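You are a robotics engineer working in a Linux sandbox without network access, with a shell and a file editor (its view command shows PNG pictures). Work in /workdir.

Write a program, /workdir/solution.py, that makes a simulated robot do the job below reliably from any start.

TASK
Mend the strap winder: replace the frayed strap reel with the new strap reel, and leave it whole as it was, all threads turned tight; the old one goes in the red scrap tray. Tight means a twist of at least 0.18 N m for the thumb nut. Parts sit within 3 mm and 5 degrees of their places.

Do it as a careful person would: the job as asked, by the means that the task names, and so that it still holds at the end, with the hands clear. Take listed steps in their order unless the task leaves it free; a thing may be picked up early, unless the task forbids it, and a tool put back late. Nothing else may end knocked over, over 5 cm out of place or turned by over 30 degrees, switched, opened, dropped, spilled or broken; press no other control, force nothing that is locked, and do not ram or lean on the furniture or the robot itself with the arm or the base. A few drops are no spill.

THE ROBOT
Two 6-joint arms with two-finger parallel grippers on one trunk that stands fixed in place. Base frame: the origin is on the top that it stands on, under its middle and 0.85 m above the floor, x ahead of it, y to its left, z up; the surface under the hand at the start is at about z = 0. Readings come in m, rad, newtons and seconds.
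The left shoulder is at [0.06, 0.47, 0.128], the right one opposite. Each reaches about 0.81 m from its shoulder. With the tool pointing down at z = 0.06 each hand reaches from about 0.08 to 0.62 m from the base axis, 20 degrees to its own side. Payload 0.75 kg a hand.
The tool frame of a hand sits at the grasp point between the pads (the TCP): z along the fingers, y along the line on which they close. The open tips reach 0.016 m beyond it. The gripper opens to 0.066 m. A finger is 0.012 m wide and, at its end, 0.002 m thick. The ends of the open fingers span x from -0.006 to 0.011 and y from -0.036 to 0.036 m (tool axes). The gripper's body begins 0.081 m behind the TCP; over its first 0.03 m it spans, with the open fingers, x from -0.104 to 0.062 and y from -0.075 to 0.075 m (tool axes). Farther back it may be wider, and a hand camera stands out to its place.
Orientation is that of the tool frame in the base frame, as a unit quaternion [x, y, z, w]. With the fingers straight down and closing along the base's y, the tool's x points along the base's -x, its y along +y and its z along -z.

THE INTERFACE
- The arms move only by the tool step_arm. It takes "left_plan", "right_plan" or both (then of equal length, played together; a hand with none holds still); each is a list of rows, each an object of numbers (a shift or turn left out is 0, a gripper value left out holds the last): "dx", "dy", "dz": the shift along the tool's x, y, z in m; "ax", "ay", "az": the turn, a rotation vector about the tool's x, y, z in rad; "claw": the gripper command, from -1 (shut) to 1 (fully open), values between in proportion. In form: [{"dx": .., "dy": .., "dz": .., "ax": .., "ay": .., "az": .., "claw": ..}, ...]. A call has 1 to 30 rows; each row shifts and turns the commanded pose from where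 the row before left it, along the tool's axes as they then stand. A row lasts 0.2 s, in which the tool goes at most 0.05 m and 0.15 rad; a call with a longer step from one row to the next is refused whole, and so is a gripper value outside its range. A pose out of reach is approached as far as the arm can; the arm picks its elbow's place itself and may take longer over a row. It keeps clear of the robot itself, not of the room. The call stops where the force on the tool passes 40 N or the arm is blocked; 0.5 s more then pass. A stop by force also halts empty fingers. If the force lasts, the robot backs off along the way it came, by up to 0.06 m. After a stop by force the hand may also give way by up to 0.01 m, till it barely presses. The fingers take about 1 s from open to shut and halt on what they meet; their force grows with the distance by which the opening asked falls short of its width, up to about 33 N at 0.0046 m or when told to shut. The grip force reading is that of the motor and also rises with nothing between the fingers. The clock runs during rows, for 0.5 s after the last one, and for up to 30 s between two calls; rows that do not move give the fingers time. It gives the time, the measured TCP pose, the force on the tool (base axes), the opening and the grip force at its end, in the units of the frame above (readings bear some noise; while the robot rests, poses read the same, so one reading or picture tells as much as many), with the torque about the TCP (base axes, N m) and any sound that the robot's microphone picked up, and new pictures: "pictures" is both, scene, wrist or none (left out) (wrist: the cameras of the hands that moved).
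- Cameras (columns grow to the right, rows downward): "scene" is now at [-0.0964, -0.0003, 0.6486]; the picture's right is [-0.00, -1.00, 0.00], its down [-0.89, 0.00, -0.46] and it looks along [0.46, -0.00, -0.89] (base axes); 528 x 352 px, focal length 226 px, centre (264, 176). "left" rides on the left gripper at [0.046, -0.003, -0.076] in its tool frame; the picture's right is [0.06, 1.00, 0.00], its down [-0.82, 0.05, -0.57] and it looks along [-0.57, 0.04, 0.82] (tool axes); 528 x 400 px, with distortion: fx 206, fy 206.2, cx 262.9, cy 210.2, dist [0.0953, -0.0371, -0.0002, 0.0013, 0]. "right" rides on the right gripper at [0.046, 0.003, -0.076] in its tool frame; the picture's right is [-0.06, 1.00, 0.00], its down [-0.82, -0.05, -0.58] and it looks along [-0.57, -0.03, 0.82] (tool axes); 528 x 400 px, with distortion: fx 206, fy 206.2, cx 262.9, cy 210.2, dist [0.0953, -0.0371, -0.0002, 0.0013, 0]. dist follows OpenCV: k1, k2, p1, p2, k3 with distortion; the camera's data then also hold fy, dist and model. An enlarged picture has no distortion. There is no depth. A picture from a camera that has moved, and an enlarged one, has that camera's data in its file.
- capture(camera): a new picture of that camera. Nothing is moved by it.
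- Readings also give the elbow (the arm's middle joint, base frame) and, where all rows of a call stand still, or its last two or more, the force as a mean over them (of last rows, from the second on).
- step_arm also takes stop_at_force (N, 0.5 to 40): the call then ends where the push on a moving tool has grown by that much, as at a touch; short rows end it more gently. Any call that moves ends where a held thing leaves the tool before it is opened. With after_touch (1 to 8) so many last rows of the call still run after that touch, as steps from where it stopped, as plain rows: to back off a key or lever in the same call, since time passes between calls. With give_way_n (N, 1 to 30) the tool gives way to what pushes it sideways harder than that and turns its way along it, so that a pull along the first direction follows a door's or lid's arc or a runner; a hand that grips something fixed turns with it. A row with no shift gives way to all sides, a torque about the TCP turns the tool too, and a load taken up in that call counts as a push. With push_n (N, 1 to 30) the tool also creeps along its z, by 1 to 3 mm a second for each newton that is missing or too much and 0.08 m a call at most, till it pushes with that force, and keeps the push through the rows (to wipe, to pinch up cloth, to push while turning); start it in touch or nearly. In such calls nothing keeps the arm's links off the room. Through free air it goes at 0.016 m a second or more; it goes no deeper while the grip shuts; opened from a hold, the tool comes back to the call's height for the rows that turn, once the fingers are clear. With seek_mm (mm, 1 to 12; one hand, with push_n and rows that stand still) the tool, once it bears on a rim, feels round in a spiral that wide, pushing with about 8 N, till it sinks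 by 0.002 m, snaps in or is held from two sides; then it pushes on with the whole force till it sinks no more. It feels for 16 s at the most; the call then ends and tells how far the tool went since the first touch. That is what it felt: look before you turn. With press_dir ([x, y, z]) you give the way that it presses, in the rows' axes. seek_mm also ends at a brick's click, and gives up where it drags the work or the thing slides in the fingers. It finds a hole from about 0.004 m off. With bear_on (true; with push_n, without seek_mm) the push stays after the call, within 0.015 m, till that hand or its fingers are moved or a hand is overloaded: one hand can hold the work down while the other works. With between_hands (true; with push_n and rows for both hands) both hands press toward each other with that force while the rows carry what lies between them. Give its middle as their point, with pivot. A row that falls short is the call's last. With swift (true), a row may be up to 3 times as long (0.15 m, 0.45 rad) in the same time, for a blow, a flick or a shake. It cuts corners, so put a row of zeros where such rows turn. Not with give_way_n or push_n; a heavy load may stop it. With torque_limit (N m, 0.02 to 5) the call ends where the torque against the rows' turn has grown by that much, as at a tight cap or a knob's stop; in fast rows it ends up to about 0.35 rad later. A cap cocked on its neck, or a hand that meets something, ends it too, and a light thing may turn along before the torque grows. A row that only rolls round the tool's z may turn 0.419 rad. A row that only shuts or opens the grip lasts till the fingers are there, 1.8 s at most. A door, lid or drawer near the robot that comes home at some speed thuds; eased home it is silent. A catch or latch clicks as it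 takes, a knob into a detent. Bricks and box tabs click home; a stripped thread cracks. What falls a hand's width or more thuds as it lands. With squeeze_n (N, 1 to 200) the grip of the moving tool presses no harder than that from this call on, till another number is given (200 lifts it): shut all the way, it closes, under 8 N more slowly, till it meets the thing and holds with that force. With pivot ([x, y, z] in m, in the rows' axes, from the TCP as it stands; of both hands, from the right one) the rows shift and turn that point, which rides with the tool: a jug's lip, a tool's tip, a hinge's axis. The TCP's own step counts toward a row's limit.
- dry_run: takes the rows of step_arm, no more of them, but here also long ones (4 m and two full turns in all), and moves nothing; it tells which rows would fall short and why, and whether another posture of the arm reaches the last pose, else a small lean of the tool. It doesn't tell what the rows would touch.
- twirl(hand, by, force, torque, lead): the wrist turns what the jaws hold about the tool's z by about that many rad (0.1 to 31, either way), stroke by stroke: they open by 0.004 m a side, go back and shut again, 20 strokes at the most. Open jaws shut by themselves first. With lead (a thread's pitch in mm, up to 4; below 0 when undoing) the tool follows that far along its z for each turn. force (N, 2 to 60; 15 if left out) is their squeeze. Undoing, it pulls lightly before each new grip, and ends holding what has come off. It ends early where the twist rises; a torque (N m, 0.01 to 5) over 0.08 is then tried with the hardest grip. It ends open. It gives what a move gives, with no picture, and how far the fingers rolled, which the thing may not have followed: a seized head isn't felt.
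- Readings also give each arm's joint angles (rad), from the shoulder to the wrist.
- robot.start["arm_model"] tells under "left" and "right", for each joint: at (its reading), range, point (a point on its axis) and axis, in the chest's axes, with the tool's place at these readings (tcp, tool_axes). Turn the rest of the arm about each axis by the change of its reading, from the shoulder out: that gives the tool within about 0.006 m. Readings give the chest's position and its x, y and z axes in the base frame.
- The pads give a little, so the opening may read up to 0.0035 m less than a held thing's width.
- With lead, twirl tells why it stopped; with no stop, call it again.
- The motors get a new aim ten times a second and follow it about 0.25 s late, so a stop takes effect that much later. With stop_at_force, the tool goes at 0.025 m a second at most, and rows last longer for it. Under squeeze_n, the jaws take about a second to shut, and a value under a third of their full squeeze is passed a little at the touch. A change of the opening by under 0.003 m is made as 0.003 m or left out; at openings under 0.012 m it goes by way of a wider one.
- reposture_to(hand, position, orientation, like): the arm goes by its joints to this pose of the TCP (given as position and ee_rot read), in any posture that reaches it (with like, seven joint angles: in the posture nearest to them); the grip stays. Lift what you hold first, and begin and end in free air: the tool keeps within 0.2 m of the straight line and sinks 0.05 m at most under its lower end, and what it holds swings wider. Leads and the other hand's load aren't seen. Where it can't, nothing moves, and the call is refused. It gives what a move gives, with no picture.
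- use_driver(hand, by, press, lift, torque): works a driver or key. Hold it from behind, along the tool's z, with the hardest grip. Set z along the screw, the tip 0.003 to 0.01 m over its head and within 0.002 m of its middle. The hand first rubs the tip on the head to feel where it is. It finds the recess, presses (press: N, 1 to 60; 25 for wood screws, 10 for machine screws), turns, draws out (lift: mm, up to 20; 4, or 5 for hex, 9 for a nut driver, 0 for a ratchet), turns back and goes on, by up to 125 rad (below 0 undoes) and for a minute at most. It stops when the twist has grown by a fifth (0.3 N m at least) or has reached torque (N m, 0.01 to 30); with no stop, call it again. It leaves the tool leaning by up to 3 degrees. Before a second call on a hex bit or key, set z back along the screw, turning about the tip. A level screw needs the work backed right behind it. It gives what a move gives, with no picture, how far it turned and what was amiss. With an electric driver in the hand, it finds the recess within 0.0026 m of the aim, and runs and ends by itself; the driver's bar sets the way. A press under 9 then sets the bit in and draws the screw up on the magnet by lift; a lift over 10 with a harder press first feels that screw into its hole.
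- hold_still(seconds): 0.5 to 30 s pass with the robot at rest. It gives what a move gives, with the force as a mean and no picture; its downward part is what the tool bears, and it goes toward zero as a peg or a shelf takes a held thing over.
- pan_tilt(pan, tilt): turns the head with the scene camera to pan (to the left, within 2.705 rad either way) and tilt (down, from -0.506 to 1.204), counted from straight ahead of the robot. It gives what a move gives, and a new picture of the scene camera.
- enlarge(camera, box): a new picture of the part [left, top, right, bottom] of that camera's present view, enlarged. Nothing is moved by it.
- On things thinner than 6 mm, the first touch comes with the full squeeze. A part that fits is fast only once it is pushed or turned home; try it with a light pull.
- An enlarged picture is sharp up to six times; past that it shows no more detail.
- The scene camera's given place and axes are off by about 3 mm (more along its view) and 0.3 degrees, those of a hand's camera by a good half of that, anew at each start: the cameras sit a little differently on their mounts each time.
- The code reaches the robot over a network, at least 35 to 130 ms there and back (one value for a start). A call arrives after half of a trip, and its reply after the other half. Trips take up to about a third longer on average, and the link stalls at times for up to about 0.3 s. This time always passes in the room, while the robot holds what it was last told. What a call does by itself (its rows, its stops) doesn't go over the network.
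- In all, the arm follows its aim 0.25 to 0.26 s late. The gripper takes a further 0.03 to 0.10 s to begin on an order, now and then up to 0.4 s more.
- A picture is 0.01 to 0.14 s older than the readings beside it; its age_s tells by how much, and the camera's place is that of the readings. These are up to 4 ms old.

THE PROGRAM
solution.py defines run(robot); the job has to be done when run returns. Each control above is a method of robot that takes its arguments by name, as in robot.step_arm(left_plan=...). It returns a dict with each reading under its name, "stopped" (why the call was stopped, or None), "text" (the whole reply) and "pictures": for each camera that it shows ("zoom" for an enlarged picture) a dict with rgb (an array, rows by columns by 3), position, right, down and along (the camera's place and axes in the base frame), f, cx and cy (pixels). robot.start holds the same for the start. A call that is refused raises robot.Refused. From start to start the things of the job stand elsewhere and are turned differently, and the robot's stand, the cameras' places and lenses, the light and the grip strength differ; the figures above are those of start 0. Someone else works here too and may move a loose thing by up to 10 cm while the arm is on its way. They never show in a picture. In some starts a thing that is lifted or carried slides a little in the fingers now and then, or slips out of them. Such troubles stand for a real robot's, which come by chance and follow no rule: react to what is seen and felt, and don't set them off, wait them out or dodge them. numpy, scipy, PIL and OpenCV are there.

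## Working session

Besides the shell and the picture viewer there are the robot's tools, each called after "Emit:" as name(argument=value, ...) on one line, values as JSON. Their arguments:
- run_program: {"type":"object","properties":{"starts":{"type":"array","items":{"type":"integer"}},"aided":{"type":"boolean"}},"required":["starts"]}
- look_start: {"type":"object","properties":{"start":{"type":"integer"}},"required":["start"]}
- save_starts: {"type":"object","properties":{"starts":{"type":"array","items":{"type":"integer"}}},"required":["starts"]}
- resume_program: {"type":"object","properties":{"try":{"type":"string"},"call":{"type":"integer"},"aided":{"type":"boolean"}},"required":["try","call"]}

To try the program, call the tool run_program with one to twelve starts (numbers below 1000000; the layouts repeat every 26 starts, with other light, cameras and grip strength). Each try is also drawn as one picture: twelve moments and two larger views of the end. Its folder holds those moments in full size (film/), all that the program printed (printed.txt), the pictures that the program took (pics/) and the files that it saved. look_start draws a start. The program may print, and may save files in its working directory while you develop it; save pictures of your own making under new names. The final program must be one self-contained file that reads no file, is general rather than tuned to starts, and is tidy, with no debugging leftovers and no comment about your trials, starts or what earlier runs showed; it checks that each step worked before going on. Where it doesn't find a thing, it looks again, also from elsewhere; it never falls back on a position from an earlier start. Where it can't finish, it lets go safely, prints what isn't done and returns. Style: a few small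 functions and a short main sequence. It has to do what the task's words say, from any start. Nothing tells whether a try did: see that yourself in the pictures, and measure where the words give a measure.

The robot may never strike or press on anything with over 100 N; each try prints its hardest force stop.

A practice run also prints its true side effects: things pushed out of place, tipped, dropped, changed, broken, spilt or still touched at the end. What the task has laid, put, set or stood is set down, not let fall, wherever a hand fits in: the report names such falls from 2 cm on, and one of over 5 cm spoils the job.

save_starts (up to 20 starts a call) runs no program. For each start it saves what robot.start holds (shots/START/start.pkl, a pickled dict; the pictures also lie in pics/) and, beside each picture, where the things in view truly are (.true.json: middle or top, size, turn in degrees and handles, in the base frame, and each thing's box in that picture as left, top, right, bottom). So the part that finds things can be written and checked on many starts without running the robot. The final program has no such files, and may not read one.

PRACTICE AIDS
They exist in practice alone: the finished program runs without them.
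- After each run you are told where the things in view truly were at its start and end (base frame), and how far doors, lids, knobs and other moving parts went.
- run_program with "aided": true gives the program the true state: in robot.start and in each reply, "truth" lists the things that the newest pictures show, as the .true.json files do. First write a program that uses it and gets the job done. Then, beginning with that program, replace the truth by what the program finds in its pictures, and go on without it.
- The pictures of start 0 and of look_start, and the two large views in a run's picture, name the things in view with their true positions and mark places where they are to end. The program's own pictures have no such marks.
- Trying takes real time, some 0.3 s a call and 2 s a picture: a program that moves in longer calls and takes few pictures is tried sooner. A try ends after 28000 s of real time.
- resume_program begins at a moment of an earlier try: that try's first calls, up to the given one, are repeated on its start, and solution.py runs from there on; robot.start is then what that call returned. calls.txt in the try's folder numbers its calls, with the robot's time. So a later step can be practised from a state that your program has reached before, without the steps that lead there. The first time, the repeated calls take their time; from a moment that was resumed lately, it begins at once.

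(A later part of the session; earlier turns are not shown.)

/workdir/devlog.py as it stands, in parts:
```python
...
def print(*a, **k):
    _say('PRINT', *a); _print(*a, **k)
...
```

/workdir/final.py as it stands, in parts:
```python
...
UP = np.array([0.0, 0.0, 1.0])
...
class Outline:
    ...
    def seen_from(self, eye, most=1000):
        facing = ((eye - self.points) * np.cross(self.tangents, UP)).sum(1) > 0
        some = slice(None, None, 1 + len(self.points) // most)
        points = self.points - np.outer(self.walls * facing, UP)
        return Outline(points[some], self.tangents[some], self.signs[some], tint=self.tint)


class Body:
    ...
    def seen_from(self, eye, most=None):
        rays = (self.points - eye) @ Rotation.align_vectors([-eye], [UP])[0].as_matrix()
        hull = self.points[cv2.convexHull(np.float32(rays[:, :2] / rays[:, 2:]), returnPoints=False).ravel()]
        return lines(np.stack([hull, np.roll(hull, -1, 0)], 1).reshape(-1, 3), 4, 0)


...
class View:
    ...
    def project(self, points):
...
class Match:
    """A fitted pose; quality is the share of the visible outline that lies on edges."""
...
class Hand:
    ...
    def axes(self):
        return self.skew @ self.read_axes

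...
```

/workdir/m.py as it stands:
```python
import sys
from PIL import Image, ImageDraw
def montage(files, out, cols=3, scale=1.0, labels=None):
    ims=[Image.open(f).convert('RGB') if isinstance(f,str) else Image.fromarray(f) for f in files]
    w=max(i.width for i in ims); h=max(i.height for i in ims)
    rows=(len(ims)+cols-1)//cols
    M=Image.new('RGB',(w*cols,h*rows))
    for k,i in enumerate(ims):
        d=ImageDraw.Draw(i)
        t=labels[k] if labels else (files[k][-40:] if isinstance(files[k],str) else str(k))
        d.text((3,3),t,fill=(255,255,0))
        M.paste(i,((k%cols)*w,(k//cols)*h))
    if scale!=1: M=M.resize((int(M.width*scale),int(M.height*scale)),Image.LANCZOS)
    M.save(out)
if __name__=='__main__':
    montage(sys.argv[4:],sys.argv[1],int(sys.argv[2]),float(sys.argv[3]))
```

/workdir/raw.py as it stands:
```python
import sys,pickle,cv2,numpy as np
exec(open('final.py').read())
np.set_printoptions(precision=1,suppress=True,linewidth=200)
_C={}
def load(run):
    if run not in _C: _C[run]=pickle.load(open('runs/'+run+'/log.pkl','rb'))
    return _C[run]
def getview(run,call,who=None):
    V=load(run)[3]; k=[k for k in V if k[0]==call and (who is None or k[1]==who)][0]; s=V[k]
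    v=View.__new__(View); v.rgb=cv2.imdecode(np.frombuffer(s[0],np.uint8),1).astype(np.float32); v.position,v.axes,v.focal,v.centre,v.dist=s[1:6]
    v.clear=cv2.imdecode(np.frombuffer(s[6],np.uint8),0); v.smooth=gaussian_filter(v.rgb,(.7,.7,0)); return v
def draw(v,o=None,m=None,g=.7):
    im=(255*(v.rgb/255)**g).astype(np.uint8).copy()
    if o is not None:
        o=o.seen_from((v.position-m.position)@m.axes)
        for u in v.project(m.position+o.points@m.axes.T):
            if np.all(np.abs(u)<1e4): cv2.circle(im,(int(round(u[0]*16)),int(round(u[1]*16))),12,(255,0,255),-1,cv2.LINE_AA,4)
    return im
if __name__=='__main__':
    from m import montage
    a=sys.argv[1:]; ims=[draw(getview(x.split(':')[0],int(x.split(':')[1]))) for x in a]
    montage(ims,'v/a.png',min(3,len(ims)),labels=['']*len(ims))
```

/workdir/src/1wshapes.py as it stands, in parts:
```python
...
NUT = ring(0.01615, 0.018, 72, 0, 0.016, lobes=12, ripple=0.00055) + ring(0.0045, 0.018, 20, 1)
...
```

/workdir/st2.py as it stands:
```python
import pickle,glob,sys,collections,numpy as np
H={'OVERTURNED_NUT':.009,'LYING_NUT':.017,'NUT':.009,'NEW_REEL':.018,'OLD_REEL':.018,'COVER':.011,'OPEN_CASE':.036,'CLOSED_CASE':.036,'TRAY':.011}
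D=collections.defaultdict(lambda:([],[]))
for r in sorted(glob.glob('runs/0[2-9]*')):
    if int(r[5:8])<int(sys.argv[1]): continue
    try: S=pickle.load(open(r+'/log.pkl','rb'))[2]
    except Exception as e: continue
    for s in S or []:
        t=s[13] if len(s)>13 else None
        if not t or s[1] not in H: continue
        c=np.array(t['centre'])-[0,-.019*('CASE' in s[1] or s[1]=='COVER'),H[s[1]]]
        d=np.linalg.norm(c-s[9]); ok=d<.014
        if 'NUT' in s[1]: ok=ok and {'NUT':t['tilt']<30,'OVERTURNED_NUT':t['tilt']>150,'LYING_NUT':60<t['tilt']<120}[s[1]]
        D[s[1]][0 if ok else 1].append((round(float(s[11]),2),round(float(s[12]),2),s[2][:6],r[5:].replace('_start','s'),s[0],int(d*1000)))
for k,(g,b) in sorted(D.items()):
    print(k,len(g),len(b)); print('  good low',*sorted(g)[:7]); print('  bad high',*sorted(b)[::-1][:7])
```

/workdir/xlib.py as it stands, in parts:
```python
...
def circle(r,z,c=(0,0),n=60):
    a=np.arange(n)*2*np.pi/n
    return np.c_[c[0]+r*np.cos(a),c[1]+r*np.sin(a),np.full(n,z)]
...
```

```bash
cd /workdir && cat > t24.py <<'EOF'
from raw import *
from m import montage
ims=[]
for run,call in [('028_start42',186),('028_start42',191),('028_start42',194),('028_start44',231),('024_start31',198),('028_start50',294)]:
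    v=getview(run,call); s=[s for s in load(run)[2] if s[0]==call and s[1]=='NUT'][0]; m=Match(s[9],s[10],s[11],s[12])
    u=v.project(m.position+UP*.01).astype(int); r=44
    a=draw(v,g=.5)[max(u[1]-r,0):u[1]+r,max(u[0]-r,0):u[0]+r]; a=cv2.resize(a,None,fx=4,fy=4,interpolation=cv2.INTER_CUBIC)
    o=NUT.seen_from((v.position-m.position)@m.axes)
    for p in v.project(m.position+o.points@m.axes.T): cv2.circle(a,tuple(np.int32(((p-[max(u[0]-r,0),max(u[1]-r,0)])+.5)*4)),1,(255,0,255),-1)
    ims.append(a); print(run,call,m.quality)
montage(ims,'v/a.png',3,labels=['']*6)
EOF
python3 t24.py; python3 st2.py 28 | tr -d "'," | grep -A2 "^NUT\|^LYING\|^OVERT\|^OLD\|^NEW\|^OPEN\|^TRAY"; for f in runs/02[48]*/trace.txt; do awk '/fit_and_tighten_nut/{f=1} f&&/ touch /{n++} /run_down/{print n; exit}' $f; done | tr '\n' ' '
```

```text
028_start42 186 0.75
028_start42 191 0.7608695652173914
028_start42 194 0.9456521739130435
028_start44 231 0.8152173913043478
024_start31 198 0.8260869565217391
028_start50 294 0.8695652173913043
LYING_NUT 4 3
  good low (0.89 1.0 sight 028s50 262 2) (0.9 1.0 sight 028s50 259 3) (0.91 0.74 inspec 028s50 267 2) (0.92 1.0 sight 028s50 278 6)
  bad high (0.79 1.0 sight 028s42 186 79) (0.44 1.0 sight 028s44 229 28) (0.43 1.0 sight 028s44 228 30)
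NEW_REEL 75 0
  good low (0.82 0.68 inspec 028s45 150 4) (0.83 1.0 find 028s51 7 2) (0.84 0.68 inspec 028s51 157 4) (0.84 1.0 find 028s45 7 3) (0.85 1.0 find 028s43 7 3) (0.86 0.86 sight 028s40 162 1) (0.86 0.86 sight 028s49 158 5)
  bad high
NUT 106 5
  good low (0.75 1.0 sight 028s42 186 4) (0.76 1.0 sight 028s42 191 7) (0.77 1.0 sight 028s43 192 3) (0.79 1.0 sight 028s44 190 4) (0.8 1.0 sight 028s49 187 5) (0.82 1.0 sight 028s44 231 1) (0.83 1.0 sight 028s47 196 4)
  bad high (0.55 1.0 sight 028s50 259 18) (0.52 1.0 sight 028s50 262 25) (0.5 1.0 sight 028s50 278 9) (0.49 1.0 sight 028s44 228 40) (0.48 1.0 sight 028s44 229 40)
OLD_REEL 80 4
  good low (0.82 0.7 inspec 028s50 131 2) (0.84 1.0 sight 028s41 89 7) (0.84 1.0 sight 028s48 89 2) (0.85 0.68 inspec 028s48 97 2) (0.85 0.89 sight 028s50 101 1) (0.85 1.0 sight 028s42 87 2) (0.85 1.0 sight 028s46 90 1)
  bad high (1.0 1.0 sight 028s48 132 20) (0.96 1.0 sight 028s48 112 21) (0.94 0.89 sight 028s48 115 20) (0.86 0.7 inspec 028s48 121 20)
OPEN_CASE 60 0
  good low (0.77 0.76 align 028s51 143 4) (0.77 0.78 align 028s43 139 3) (0.79 0.64 align 028s45 90 6) (0.79 0.78 align 028s45 136 6) (0.81 0.64 align 028s45 165 5) (0.83 0.76 align 028s42 134 3) (0.84 0.75 align 028s47 141 4)
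  bad high
OVERTURNED_NUT 5 71
  good low (0.89 1.0 find_a 028s50 226 2) (0.9 1.0 sight 028s50 246 7) (0.95 0.86 inspec 028s50 236 4) (0.96 1.0 sight 028s50 231 1) (0.97 1.0 sight 028s50 228 1)
  bad high (0.66 1.0 sight 028s51 53 4) (0.66 1.0 sight 028s48 53 5) (0.65 1.0 sight 028s48 50 5) (0.65 1.0 sight 028s45 51 6) (0.65 1.0 sight 028s42 286 5) (0.64 1.0 sight 028s50 51 5) (0.64 1.0 sight 028s50 48 5)
TRAY 57 5
  good low (0.74 1.0 find 028s48 8 5) (0.74 1.0 find 028s48 9 5) (0.84 1.0 find 028s50 8 2) (0.85 1.0 find 028s46 8 3) (0.88 1.0 find 028s47 8 4) (0.91 1.0 find 028s51 8 5) (0.95 1.0 find 028s49 8 5)
  bad high (1.0 0.93 align 028s49 107 16) (1.0 0.85 sight 028s48 131 20) (1.0 0.84 align 028s48 110 19) (1.0 0.42 sight 028s48 122 20) (0.87 0.88 find 028s48 11 20)
4 1 2 1 2 1 4 2 1 1 1 2 1 1 6 1 
```

View /workdir/v/a.png

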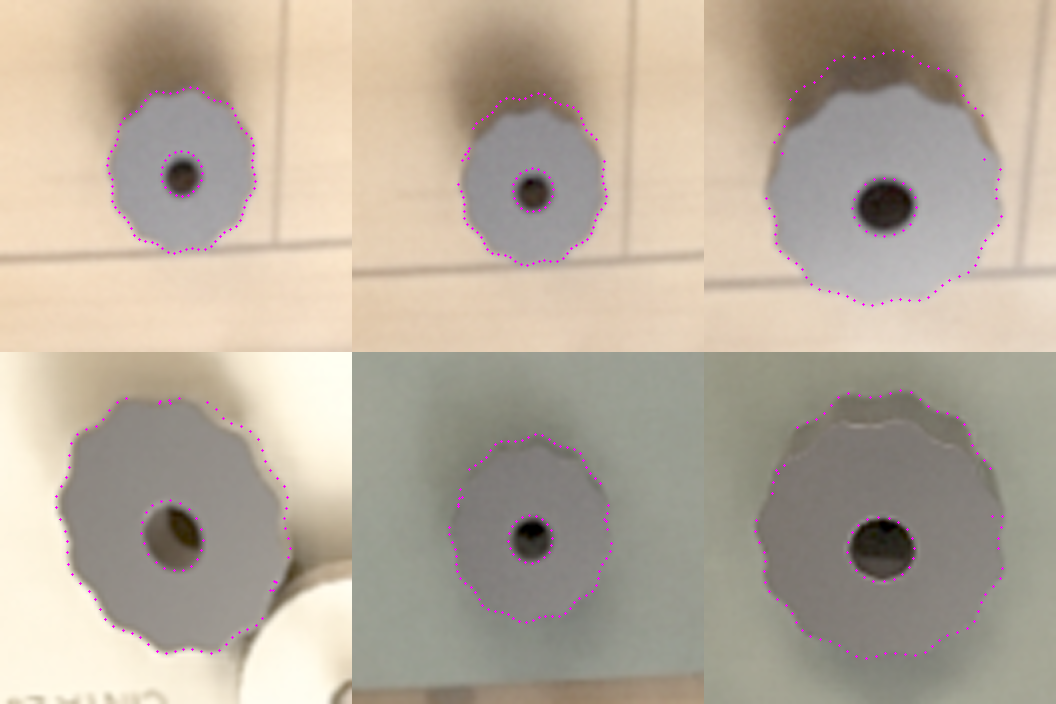

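```bash
cd /workdir && cat mk.sh && cat src/0head.py src/1vision.py src/1wshapes.py
```

```text
#!/bin/bash
cd /workdir && cat src/[0-9]*.py > final.py && cat final.py "$@" devlog.py > solution.py && python3 -c "exec(open('solution.py').read())" && wc -l final.py
"""Mends the strap winder: takes off nut and cover, swaps the reel, and closes it tight again.

Things are found by matching their known outlines in the pictures. The same match against the
winder tells how far each hand truly is from where its motors read it.
"""
from itertools import product

import cv2
import numpy as np
from scipy.ndimage import gaussian_filter, map_coordinates
from scipy.optimize import least_squares
from scipy.spatial.transform import Rotation

UP = np.array([0.0, 0.0, 1.0])
DOWN = np.diag([-1.0, 1.0, -1.0])      # tool axes with the fingers straight down


class Trouble(Exception):
    """A step that could not be done."""


class Slipped(Trouble):
    """The fingers have lost what they held."""


class OutOfReach(Trouble):
    """A part lies too far from the hand that needs it."""


def turn(vector):
    return Rotation.from_rotvec(vector).as_matrix()


def rotvec(matrix):
    return Rotation.from_matrix(matrix).as_rotvec()


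def yawed(angle):
    return turn(UP * angle)


def level(axes):
    return yawed(np.arctan2(axes[1, 0] - axes[0, 1], axes[0, 0] + axes[1, 1]))


def at_height(point, z):
    return np.array([point[0], point[1], z])


def flat_distance(a, b):
    return float(np.hypot(a[0] - b[0], a[1] - b[1]))


# ---------------------------------------------------------------- seeing

GREY = np.array([1.0, 1.0, 1.0]) / 3
RED = np.array([0.6, -0.6, 0.0])


class Outline:
    """Edge points with their tangents.

    sign: +1 brighter outside, -1 darker outside, 0 either; wall: the height of a side of the
    same colour below the edge, whose foot is what shows when that side faces the camera.
    """

    def __init__(self, points, tangents, sign, wall=0.0, tint=GREY):
        self.points, self.tangents, self.tint = points, tangents, tint
        self.signs, self.walls = sign + np.zeros(len(points)), wall + np.zeros(len(points))

    def __add__(self, other):
        return Outline(np.vstack([self.points, other.points]), np.vstack([self.tangents, other.tangents]),
                       np.r_[self.signs, other.signs], np.r_[self.walls, other.walls], self.tint)

    def seen_from(self, eye, most=1000):
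        facing = ((eye - self.points) * np.cross(self.tangents, UP)).sum(1) > 0
        some = slice(None, None, 1 + len(self.points) // most)
        points = self.points - np.outer(self.walls * facing, UP)
        return Outline(points[some], self.tangents[some], self.signs[some], tint=self.tint)


class Body:
    """A convex body; its outline is the hull of its corners as the eye sees them."""

    tint = GREY

    def __init__(self, points):
        self.points = points

    def seen_from(self, eye, most=None):
        rays = (self.points - eye) @ Rotation.align_vectors([-eye], [UP])[0].as_matrix()
        hull = self.points[cv2.convexHull(np.float32(rays[:, :2] / rays[:, 2:]), returnPoints=False).ravel()]
        return lines(np.stack([hull, np.roll(hull, -1, 0)], 1).reshape(-1, 3), 4, 0)


def ring(radius, z, count, sign, wall=0.0, lobes=0, ripple=0.0):
    angles = (np.arange(count)[:, None] + 0.5) * 2 * np.pi / count
    out = np.c_[np.cos(angles), np.sin(angles), np.zeros(count)]
    tangents = np.cross(UP, out) - out * np.sin(lobes * angles) * lobes * ripple / radius
    return Outline(out * (radius + ripple * np.cos(lobes * angles)) + UP * z, tangents, sign, wall)


def lines(ends, count, *style):
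    """Straight edges between pairs of ends; the outside lies to the right of each, as the camera sees it."""
    starts, stops = ends[::2], ends[1::2]
    points = np.linspace(starts, stops, count, axis=1).reshape(-1, 3)
    return Outline(points, np.repeat((stops - starts) / np.linalg.norm(stops - starts, axis=1)[:, None], count, 0), *style)


def frame(x, y, corner, middle, count, *style):
    """The straight sides of a rectangle with half sizes x and y and rounded corners."""
    half = np.array([(x, corner - y, 0), (x, y - corner, 0), (x - corner, y, 0), (corner - x, y, 0)])
    return lines(np.vstack([half, -half]) + middle, count, *style)


class View:
    """A picture and the camera that took it."""

    def __init__(self, picture):
        self.rgb = picture['rgb'].astype(np.float32)
        self.position = np.array(picture['position'], float)
        self.axes = Rotation.from_matrix(np.c_[picture['right'], picture['down'], picture['along']]).as_matrix()
        self.focal = np.array([picture['f'], picture.get('fy', picture['f'])])
        self.centre = np.array([picture['cx'], picture['cy']]) - 0.5
        self.dist = np.array(picture.get('dist', np.zeros(5)), float)
        self.clear = np.zeros(self.rgb.shape[:2], np.uint8)
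        self.clear[3:-3, 3:-3] = 1
        self.smooth = gaussian_filter(self.rgb, (0.7, 0.7, 0))

    def project(self, points):
        local = (points - self.position) @ self.axes
        depth = np.maximum(local[..., 2], 1e-3)
        x, y = local[..., 0] / depth, local[..., 1] / depth
        r2 = np.minimum(x * x + y * y, 2.6)
        k1, k2, p1, p2 = self.dist[:4]
        gain = 1 + k1 * r2 + k2 * r2 * r2
        return np.stack([x * gain + 2 * p1 * x * y + p2 * (r2 + 2 * x * x),
                         y * gain + p1 * (r2 + 2 * y * y) + 2 * p2 * x * y], -1) * self.focal + self.centre

    def pixels_per_metre(self, point):
        return self.focal[0] / max((point - self.position) @ self.axes[:, 2], 0.05)

    def hide(self, points):
        """Leaves out what lies behind the body with these corners."""
        hull = [cv2.convexHull(np.clip(self.project(points), -5000, 5000).astype(np.int32))]
        cv2.fillPoly(self.clear, hull, 0)
        cv2.polylines(self.clear, hull, True, 0, int(self.focal[0] / 30))

    def sample(self, image, pixels):
        column = np.clip(pixels[..., 0] + 0.5, 0, image.shape[1] - 1).astype(int)
        row = np.clip(pixels[..., 1] + 0.5, 0, image.shape[0] - 1).astype(int)
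        return image[row, column]

    def trace(self, outline, position, axes):
        """Pixels of an outline and their outward normals; position may hold many candidates."""
        points = position[..., None, :] + outline.points @ axes.T
        pixels = self.project(points)
        along = self.project(points + 1e-3 * outline.tangents @ axes.T) - pixels
        along /= np.linalg.norm(along, axis=-1, keepdims=True) + 1e-9
        return pixels, along[..., ::-1] * [-1, 1]

    def edge_field(self, blur, tint):
        """For each pixel the direction of its edge, signed and unsigned, near length 1 where it is distinct."""
        down, right = np.gradient(gaussian_filter(np.log(self.rgb + 20), (blur, blur, 0)) * blur, axis=(0, 1))
        signed = np.stack([right @ tint, down @ tint], -1)
        unsigned = np.stack([(right ** 2 - down ** 2).mean(2), (2 * right * down).mean(2)], -1)
        size = np.linalg.norm(signed, axis=-1, keepdims=True) + 1e-9
        power = (right ** 2 + down ** 2).mean(2, keepdims=True) + 1e-12
        field = np.dstack([signed / size * np.tanh(size / 0.08), unsigned / power * np.tanh(np.sqrt(power) / 0.05)])
        return field * self.clear[..., None]

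    def edges(self, outline, pixels, normals, reach):
        """Offset along each normal to the likeliest edge, and that edge's contrast."""
        steps = np.arange(-reach - 1, reach + 1.01, 0.5)
        spots = pixels[:, None] + steps[:, None] * normals[:, None]
        profile = np.stack([map_coordinates(self.smooth[..., c], [spots[..., 1], spots[..., 0]], order=1, mode='nearest')
                            for c in range(3)], -1)
        slope = profile[:, 2:] - profile[:, :-2]
        signs = outline.signs[:, None]
        slope = np.where(signs == 0, np.sqrt((slope ** 2).mean(2)), signs * (slope @ outline.tint))
        low, mid, high, steps = slope[:, :-2], slope[:, 1:-1], slope[:, 2:], steps[2:-2]
        contrast = np.where((mid >= low) & (mid > high), mid, 0) / (profile[:, 2:-2].mean(2) + 20)
        best = np.argmax(np.sqrt(np.maximum(contrast, 0)) * np.exp(-(steps / reach) ** 2 / 2), axis=1)
        low, mid, high, contrast = (a[np.arange(len(best)), best] for a in (low, mid, high, contrast))
        return steps[best] + 0.25 * (low - high) / np.minimum(low - 2 * mid + high, -1e-6), contrast


class Match:
    """A fitted pose; quality is the share of the visible outline that lies on edges."""

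    def __init__(self, position, axes, quality, seen):
        self.position, self.axes, self.quality, self.seen = position, axes, quality, seen

    @property
    def merit(self):
        return self.quality * min(1.0, self.seen / 0.6)

    def __bool__(self):
        return bool(self.quality > 0.65 and self.seen > 0.25)


def refine(view, outline, position, axes, shift, tilt, yaw, reach):
    """Fits a pose to the edges within reach (m); shift, tilt and yaw are how far it may well be off."""
    outline = outline.seen_from((view.position - position) @ axes)
    spread = np.r_[shift, tilt, tilt, yaw] + 1e-7
    pose = lambda x: (position + x[:3] * spread[:3], axes @ turn(x[3:] * spread[3:]))
    scale = view.pixels_per_metre(position)
    slop = max(1.0, 0.0007 * scale)
    x = np.zeros(6)
    for pixel_reach in np.geomspace(max(reach * scale, 3 * slop), 2 * slop, 5):
        pixels, normals = view.trace(outline, *pose(x))
        offset, contrast = view.edges(outline, pixels, normals, pixel_reach)
        seen = view.sample(view.clear, pixels) > 0
        weight = seen * np.clip(contrast / 0.04, 0, 1)
        found = pixels + offset[:, None] * normals

        def errors(x):
            place, rot = pose(x)
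            return ((view.project(place + outline.points @ rot.T) - found) * normals).sum(1)

        bound = pixel_reach / 4
        x = least_squares(lambda x: np.r_[errors(x) * weight, 0.5 * x], x, loss='cauchy', f_scale=bound, max_nfev=15).x
    fits = seen & (contrast > 0.02) & (np.abs(errors(x)) < slop)
    return Match(*pose(x), fits.sum() / max(seen.sum(), 1), seen.mean())


def candidates(view, outline, positions, turns, step, count):
    """The best few distinct poses out of a grid of positions, step apart, and a list of turns."""
    field = view.edge_field(max(1.0, 0.5 * step * view.pixels_per_metre(positions.mean(0))), outline.tint)
    scores = np.zeros((len(turns), len(positions)))
    for k, axes in enumerate(turns):
        seen = outline.seen_from((view.position - positions.mean(0)) @ axes, most=70)
        for first in range(0, len(positions), 4000):
            pixels, normals = view.trace(seen, positions[first:first + 4000], axes)
            edge, nx, ny = view.sample(field, pixels), normals[..., 0], normals[..., 1]
            scores[k, first:first + 4000] = np.where(
                seen.signs == 0, edge[..., 2] * (nx * nx - ny * ny) + edge[..., 3] * 2 * nx * ny,
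                seen.signs * (edge[..., 0] * nx + edge[..., 1] * ny)).mean(1)
    best = []
    for _ in range(count):
        k, i = np.unravel_index(scores.argmax(), scores.shape)
        best.append((positions[i], turns[k]))
        scores[:, np.linalg.norm(positions - positions[i], axis=1) < 2.5 * step] = -1
    return best


def grid(centre, spans, step):
    ticks = [np.arange(-int(span / step), int(span / step) + 1) * step for span in spans]
    return centre + np.stack(np.meshgrid(*ticks), -1).reshape(-1, 3)


def search(view, outline, position, axes, spans, step, yaws=(0.0,), tilt=0.0, count=4):
    """The best match within spans (m) of a position and tilt (rad) of the axes, near one of the yaws."""
    leans = [lean for lean in grid(np.zeros(3), (tilt, tilt, 0.0), 0.2) if np.linalg.norm(lean) <= tilt]
    turns = [turn(lean) @ axes @ yawed(yaw) for lean in leans for yaw in yaws]
    poses = candidates(view, outline, grid(position, spans, step), turns, step, count)
    spread = np.minimum(spans, 0.005), min(tilt, 0.1), 0.1 if len(yaws) > 1 else 0.0
    return max((refine(view, outline, *pose, *spread, 1.2 * step) for pose in poses), key=lambda match: match.merit)


# ---------------------------------------------------------------- the things and their shapes (m)

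BOARD_TOP = 0.009
BOARD = np.array([[-0.163, -0.309], [0.103, 0.271]])    # its corners, from the winder's stud
STUD_TIP, TRAY_FLOOR = 0.0715, 0.004                    # above the board
PITCH, THREAD = 0.00125, 0.007                          # the nut's rise in one turn, and in all

BORE = ring(0.0056, 0.036, 14, 1)
NEW_REEL = ring(0.045, 0.022, 72, -1, 0.022) + ring(0.016, 0.036, 28, 1, 0.014) + BORE
OLD_REEL = ring(0.045, 0.022, 72, 0, 0.022) + ring(0.016, 0.036, 28, 0, 0.014) + BORE
NUT = ring(0.01615, 0.018, 72, 0, 0.016, lobes=12, ripple=0.00055) + ring(0.0045, 0.018, 20, 1)
OVERTURNED_NUT = (ring(0.01615, 0.015, 72, 0, 0.015, lobes=12, ripple=0.00055) + ring(0.0045, 0.018, 20, 1)
                  + ring(0.008, 0.018, 40, 0))
LYING_NUT = Body(np.vstack([ring(0.0164, z, 16, 0).points[:, ::-1] + UP * 0.016 for z in (-0.0075, 0.0075)]))
COVER = frame(0.056, 0.075, 0.008, (0, -0.019, 0.010), 24, -1) + ring(0.0057, 0.022, 12, 1)
CLOSED_CASE = frame(0.056, 0.075, 0.008, (0, -0.019, 0.046), 24, -1)
OPEN_CASE = (frame(0.056, 0.075, 0.008, (0, -0.019, 0.042), 20, -1)
             + frame(0.052, 0.071, 0.005, (0, -0.019, 0.042), 20, 1))
TRAY = frame(0.0625, 0.07, 0.012, (0, 0, 0.022), 20, -1, 0.022, RED)

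# In the tool's frame: the edges of an open fingertip, and the bulk of a finger that is shut.
TIP = np.array([(0.0113, 0.0436, 0.0), (0.0089, 0.035, 0.0144), (0.0077, 0.033, 0.016),
                (0.0006, 0.033, 0.016), (-0.0018, 0.033, 0.0136), (-0.0053, 0.033, -0.008)])
FINGERTIPS = lines(np.vstack([TIP, TIP[::-1] * [1, -1, 1]]), 10, 1)
FINGER = np.array([(0.0087, 0, 0.016), (0.0119, 0.013, -0.004), (0.021, 0.03, -0.03), (0.021, 0.12, -0.03),
                   (-0.012, 0.12, -0.068), (-0.012, 0, -0.068), (-0.0079, 0, -0.024), (-0.0014, 0, 0.016)])


class Posture:
    """One way in which a thing may lie.

    yaws: the turns (degrees) to try in a match; keyed: whether its turn matters; grip: the height
    of its handle's middle; doubt: what is taken off the quality of its matches, as other things look alike.
    """

    def __init__(self, outline, yaws=(0,), keyed=False, grip=0.0, doubt=0.0):
        self.outline, self.yaws, self.keyed, self.grip, self.doubt = outline, np.radians(yaws), keyed, grip, doubt

    def search(self, view, position, axes, spans, step, tilt, wide=False):
        yaws = np.union1d(self.yaws, np.radians(range(-30, 31, 10))) if wide and self.keyed else self.yaws
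        match = search(view, self.outline, position, axes, spans, step, yaws, tilt, 8 if wide else 4)
        match.quality -= max(self.doubt, 0.1 * wide)
        return match


class Thing:
    """A thing of the job; its origin is at its foot, on its bore.

    room: half its footprint, with what the fingers need; middle: y of that footprint's middle;
    width: its width between the fingers; seat: the height of its foot over the board when it is
    fitted; slant: how far it may lie tilted after a fall.
    """

    def __init__(self, name, postures, room, middle=0.0, width=0.0, seat=0.0, slant=0.0):
        self.name, self.postures, self.room, self.middle = name, postures, np.array(room), middle
        self.width, self.seat, self.slant = width, seat, slant
        self.posture, self.position, self.axes, self.lost = postures[0], None, np.eye(3), False

    def seek(self, view, position, axes, *how, **options):
        """Looks for it in one posture after another and takes over the first that fits; tells whether one did."""
        for posture in self.postures:
            match = posture.search(view, position, axes, *how, **options)
            if match:
                self.posture, self.position, self.lost = posture, match.position, False
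                self.axes = match.axes if self.slant else level(match.axes)
                return True
        return False

    def facing(self, heading, axes):
        """Its axes when seen with these; of a round thing's only the tilt counts, so it takes this heading."""
        return axes if self.posture.keyed else turn(np.cross(heading[:, 2], axes[:, 2])) @ heading

    def bulk(self, position, axes):
        edge = self.posture.outline.points
        return position + np.vstack([edge, edge * [1, 1, 0]]) @ axes.T
```

```bash
cd /workdir && cat src/2arm.py
```

```text
# ---------------------------------------------------------------- moving

JOINTS = [0, 1, 3, 4, 5, 6]            # the readings also list a joint that never moves
SLACK = np.array([0.0042, 0.010, 0.007, 0.0015, 0.002, 0.004])   # rad by which friction holds each joint back
LEAST = np.array([0.002, 0.010, 0.004, 0.0, 0.0, 0.0])           # smaller steps are left to the wrist
UPPER_ARM = np.array([1.0, 1.0, 1.0, 0.0, 0.0, 0.0])
ROW_KEYS = ('dx', 'dy', 'dz', 'ax', 'ay', 'az')
WIDE_OPEN = 0.066


class Chain:
    """The joints of one arm."""

    def __init__(self, start, side):
        model, chest = start['arm_model'][side], np.array(start['chest position'])
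        self.rest, self.limits, self.axes = (np.array(model[key])[JOINTS] for key in ('at', 'range', 'axis'))
        self.limits[2, 0] = 0.26       # keep the elbow bent
        self.points = np.array(model['point'])[JOINTS] + chest
        self.tcp = np.array(model['tcp']) + chest
        self.tool = Rotation.from_matrix(np.transpose(model['tool_axes'])).as_matrix()

    def forward(self, angles):
        """Tool position, tool axes and Jacobian."""
        rot, shift, axes, points = np.eye(3), np.zeros(3), [], []
        for axis, point, step in zip(self.axes, self.points, turn(self.axes * (angles - self.rest)[:, None])):
            axes.append(rot @ axis)
            points.append(rot @ point + shift)
            shift = shift + rot @ (point - step @ point)
            rot = rot @ step
        tcp = rot @ self.tcp + shift
        return tcp, rot @ self.tool, np.vstack([np.cross(axes, tcp - np.array(points)).T, np.transpose(axes)])

    def solve(self, position, axes, angles, still):
        """Joint angles near the given ones for a tool pose, and its miss; where it must, the tool leans."""
        weights = np.repeat([1.0, 0.03], 3)

        def errors(q):
            tcp, rot, _ = self.forward(q)
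            return np.r_[np.r_[tcp - position, rotvec(rot @ axes.T)] * weights, 30 * still * (q - angles)]

        fit = least_squares(errors, np.clip(angles, *self.limits.T),
                            lambda q: np.vstack([self.forward(q)[2] * weights[:, None], 30 * np.diag(still)]),
                            self.limits.T, 'dogbox', gtol=1e-10, max_nfev=20)
        return fit.x, np.linalg.norm(fit.fun)

    def path(self, angles, shift, twist, count, still=np.zeros(6)):
        """Joint angles along a straight move, without the joints that it hardly needs."""
        tcp, rot, _ = self.forward(angles)
        path = [angles]
        for share in np.arange(1, count + 1) / count:
            reached, miss = self.solve(tcp + shift * share, turn(twist * share) @ rot, path[-1], still)
            if miss > 0.006 and not still.any():
                raise Trouble('a place is out of reach')
            path.append(reached)
        idle = np.abs(np.array(path) - angles).max(0) < LEAST
        return self.path(angles, shift, twist, count, 1.0 * idle) if idle.any() and not still.any() else path[1:]

    def rows(self, path):
        poses = [self.forward(angles)[:2] for angles in path]
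        return [dict(zip(ROW_KEYS, np.r_[r0.T @ (p1 - p0), rotvec(r0.T @ r1)].tolist()))
                for (p0, r0), (p1, r1) in zip(poses, poses[1:])]


class Hand:
    """One arm. Its poses are true ones: the readings plus the error last seen by its camera."""

    def __init__(self, robot, side):
        self.robot, self.side = robot, side
        self.chain = Chain(robot.start, side)
        self.offset, self.skew, self.mount = np.zeros(3), np.eye(3), np.zeros(3)
        self.load, self.load_shift, self.load_turn = None, np.zeros(3), DOWN
        self.take(robot.start)
        self.aim = self.angles.copy()

    def take(self, reply):
        self.read_position = np.array(reply[self.side + '_position'])
        self.read_axes = Rotation.from_quat(reply[self.side + '_ee_rot']).as_matrix()
        self.angles = np.array(reply[self.side + '_joint angles'])[JOINTS]
        self.gap, self.stopped = reply[self.side + '_finger_gap'], reply.get('stopped')
        self.twist = float(reply[self.side + '_moment'][2])

    @property
    def position(self):
        return self.read_position + self.offset

    @property
    def axes(self):
        return self.skew @ self.read_axes

    @property
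    def load_pose(self):
        return self.position + self.axes @ self.load_shift, self.axes @ self.load_turn

    def step(self, rows, **options):
        before = self.position
        self.take(self.robot.step_arm(**{self.side + '_plan': rows}, **options))
        if self.load and self.gap < self.load.width - 0.005:
            part, self.load = self.load, None
            (position, part.axes), part.lost, way = self.load_pose, True, self.position - before
            part.position = position - way * 0.04 / max(np.linalg.norm(way), 0.04)     # the hand stops late
            raise Slipped(f'the {part.name} slipped out of the fingers')

    def move(self, position, axes, pace=0.025, still=np.zeros(6)):
        """Goes along a straight line, with each joint's aim led ahead by what its friction takes."""
        shift, twist = position - self.position, rotvec(axes @ self.axes.T)
        roll = twist @ self.chain.forward(self.angles)[2][3:, 5]
        if abs(roll) > 2 and abs(self.angles[5] + roll) > 2.9:
            twist *= 1 - 2 * np.pi / np.linalg.norm(twist)      # the wrist has to go the long way round
        count = int(np.clip(max(np.linalg.norm(shift) / pace, np.linalg.norm(twist) / 0.1), 1, 29) + 0.99)
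        before = stuck = self.angles
        lead, aims = self.aim - before, [self.aim]
        for angles in self.chain.path(before, shift, self.skew.T @ twist, count, still):
            moving = np.abs(angles - stuck) > 0.0007
            lead = np.where(moving, SLACK * np.sign(angles - stuck), np.clip(lead, -SLACK, SLACK))
            stuck = np.where(moving, angles, stuck)
            aims.append(angles + lead)
        try:
            self.step(self.chain.rows(aims) + [{}])
        finally:
            sliding = np.abs(self.angles - before) > SLACK / 2 + 0.002
            self.aim = self.angles + np.where(sliding, lead, np.clip(aims[-1] - self.angles, -SLACK, SLACK))
        if self.stopped:
            raise Trouble(f'the {self.side} hand met something on its way')

    def touch(self, radius=0.0):
        """Creeps down until something bears the tool; the wrist may jiggle it round a circle meanwhile."""
        lead, phase = self.aim - self.angles, np.linspace(0, 2 * np.pi, 11)
        sideways = np.linalg.inv(self.chain.forward(self.angles)[2][:2, 3:5])
        circle = np.zeros((13, 6))
        circle[1:-1, 3:] = np.c_[np.c_[np.cos(phase), np.sin(phase)] @ sideways.T, 10 * np.sin(2 * phase)]
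        self.step(self.chain.rows(self.angles + radius * circle), push_n=3, press_dir=(-self.read_axes[2]).tolist())
        self.aim = self.angles + lead

    def nudge(self, miss):
        """Shifts the tool sideways; over a few millimetres by the wrist alone, which has little friction."""
        miss = at_height(miss, 0.0)
        self.move(self.position + 0.85 * miss, self.axes, still=UPPER_ARM * (np.linalg.norm(miss) < 0.003))

    def settle(self, position, axes):
        """Corrects the tool until it is at this pose; tells whether it got there."""
        for attempt in range(5):
            miss = position - self.position
            if attempt and miss[2] < -0.009:
                break
            if not -0.0025 < miss[2] < 0.0035 or np.linalg.norm(rotvec(axes @ self.axes.T)) > 0.035:
                self.move(position, axes, 0.006)
            elif flat_distance(position, self.position) > 0.0018:
                self.nudge(miss)
        return np.linalg.norm(position - self.position) < 0.0055

    def reach(self, positions):
        return np.linalg.norm((positions - self.chain.points[0])[..., :2], axis=-1)

    def hold(self, part, position, axes):
        self.load, self.load_shift, self.load_turn = part, self.axes.T @ (position - self.position), self.axes.T @ axes

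    def carrying(self, position, axes):
        """The tool's pose that brings the load to this pose."""
        tool = axes @ self.load_turn.T
        return position - tool @ self.load_shift, tool

    def roll(self, angle, pace=0.41, **options):
        count = int(abs(angle) / pace) + 1
        self.step([{'az': float(angle / count)}] * count, **options)
        self.aim[5] = self.angles[5]

    def open(self, gap=WIDE_OPEN):
        self.load = None
        self.step([{'claw': min(2 * gap / WIDE_OPEN - 1, 1.0)}])

    def shut(self, squeeze=200):
        self.step([{'claw': -1.0}], squeeze_n=squeeze)

    def picture(self):
        return self.robot.capture(camera=self.side)['pictures'][self.side]

    def view(self, picture, hide_load=True):
        """The picture from where the camera truly is, without the fingers."""
        view = View(picture)
        view.position = self.position + self.skew @ (view.position - self.read_position) + self.axes @ self.mount
        view.axes = self.skew @ view.axes
        for side in (1, -1):
            view.hide(self.position + ((FINGER + [0, self.gap / 2, 0]) * [1, side, 1]) @ self.axes.T)
        if self.load and hide_load:
            view.hide(self.load.bulk(*self.load_pose))
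        return view

    def find_mount(self):
        """Tells from the open fingertips how the camera sits on its mount."""
        match = search(View(self.picture()), FINGERTIPS, self.read_position, self.read_axes, [0.005] * 3, 0.001)
        if match:
            self.mount = self.read_axes.T @ (self.read_position - match.position)
        return bool(match)

    def correct(self, match, landmark):
        """Takes the hand's error to be what makes the match fall on the landmark."""
        change = landmark.axes @ match.axes.T
        self.offset = landmark.position + change @ (self.position - match.position) - self.read_position
        self.skew = change @ self.skew
```

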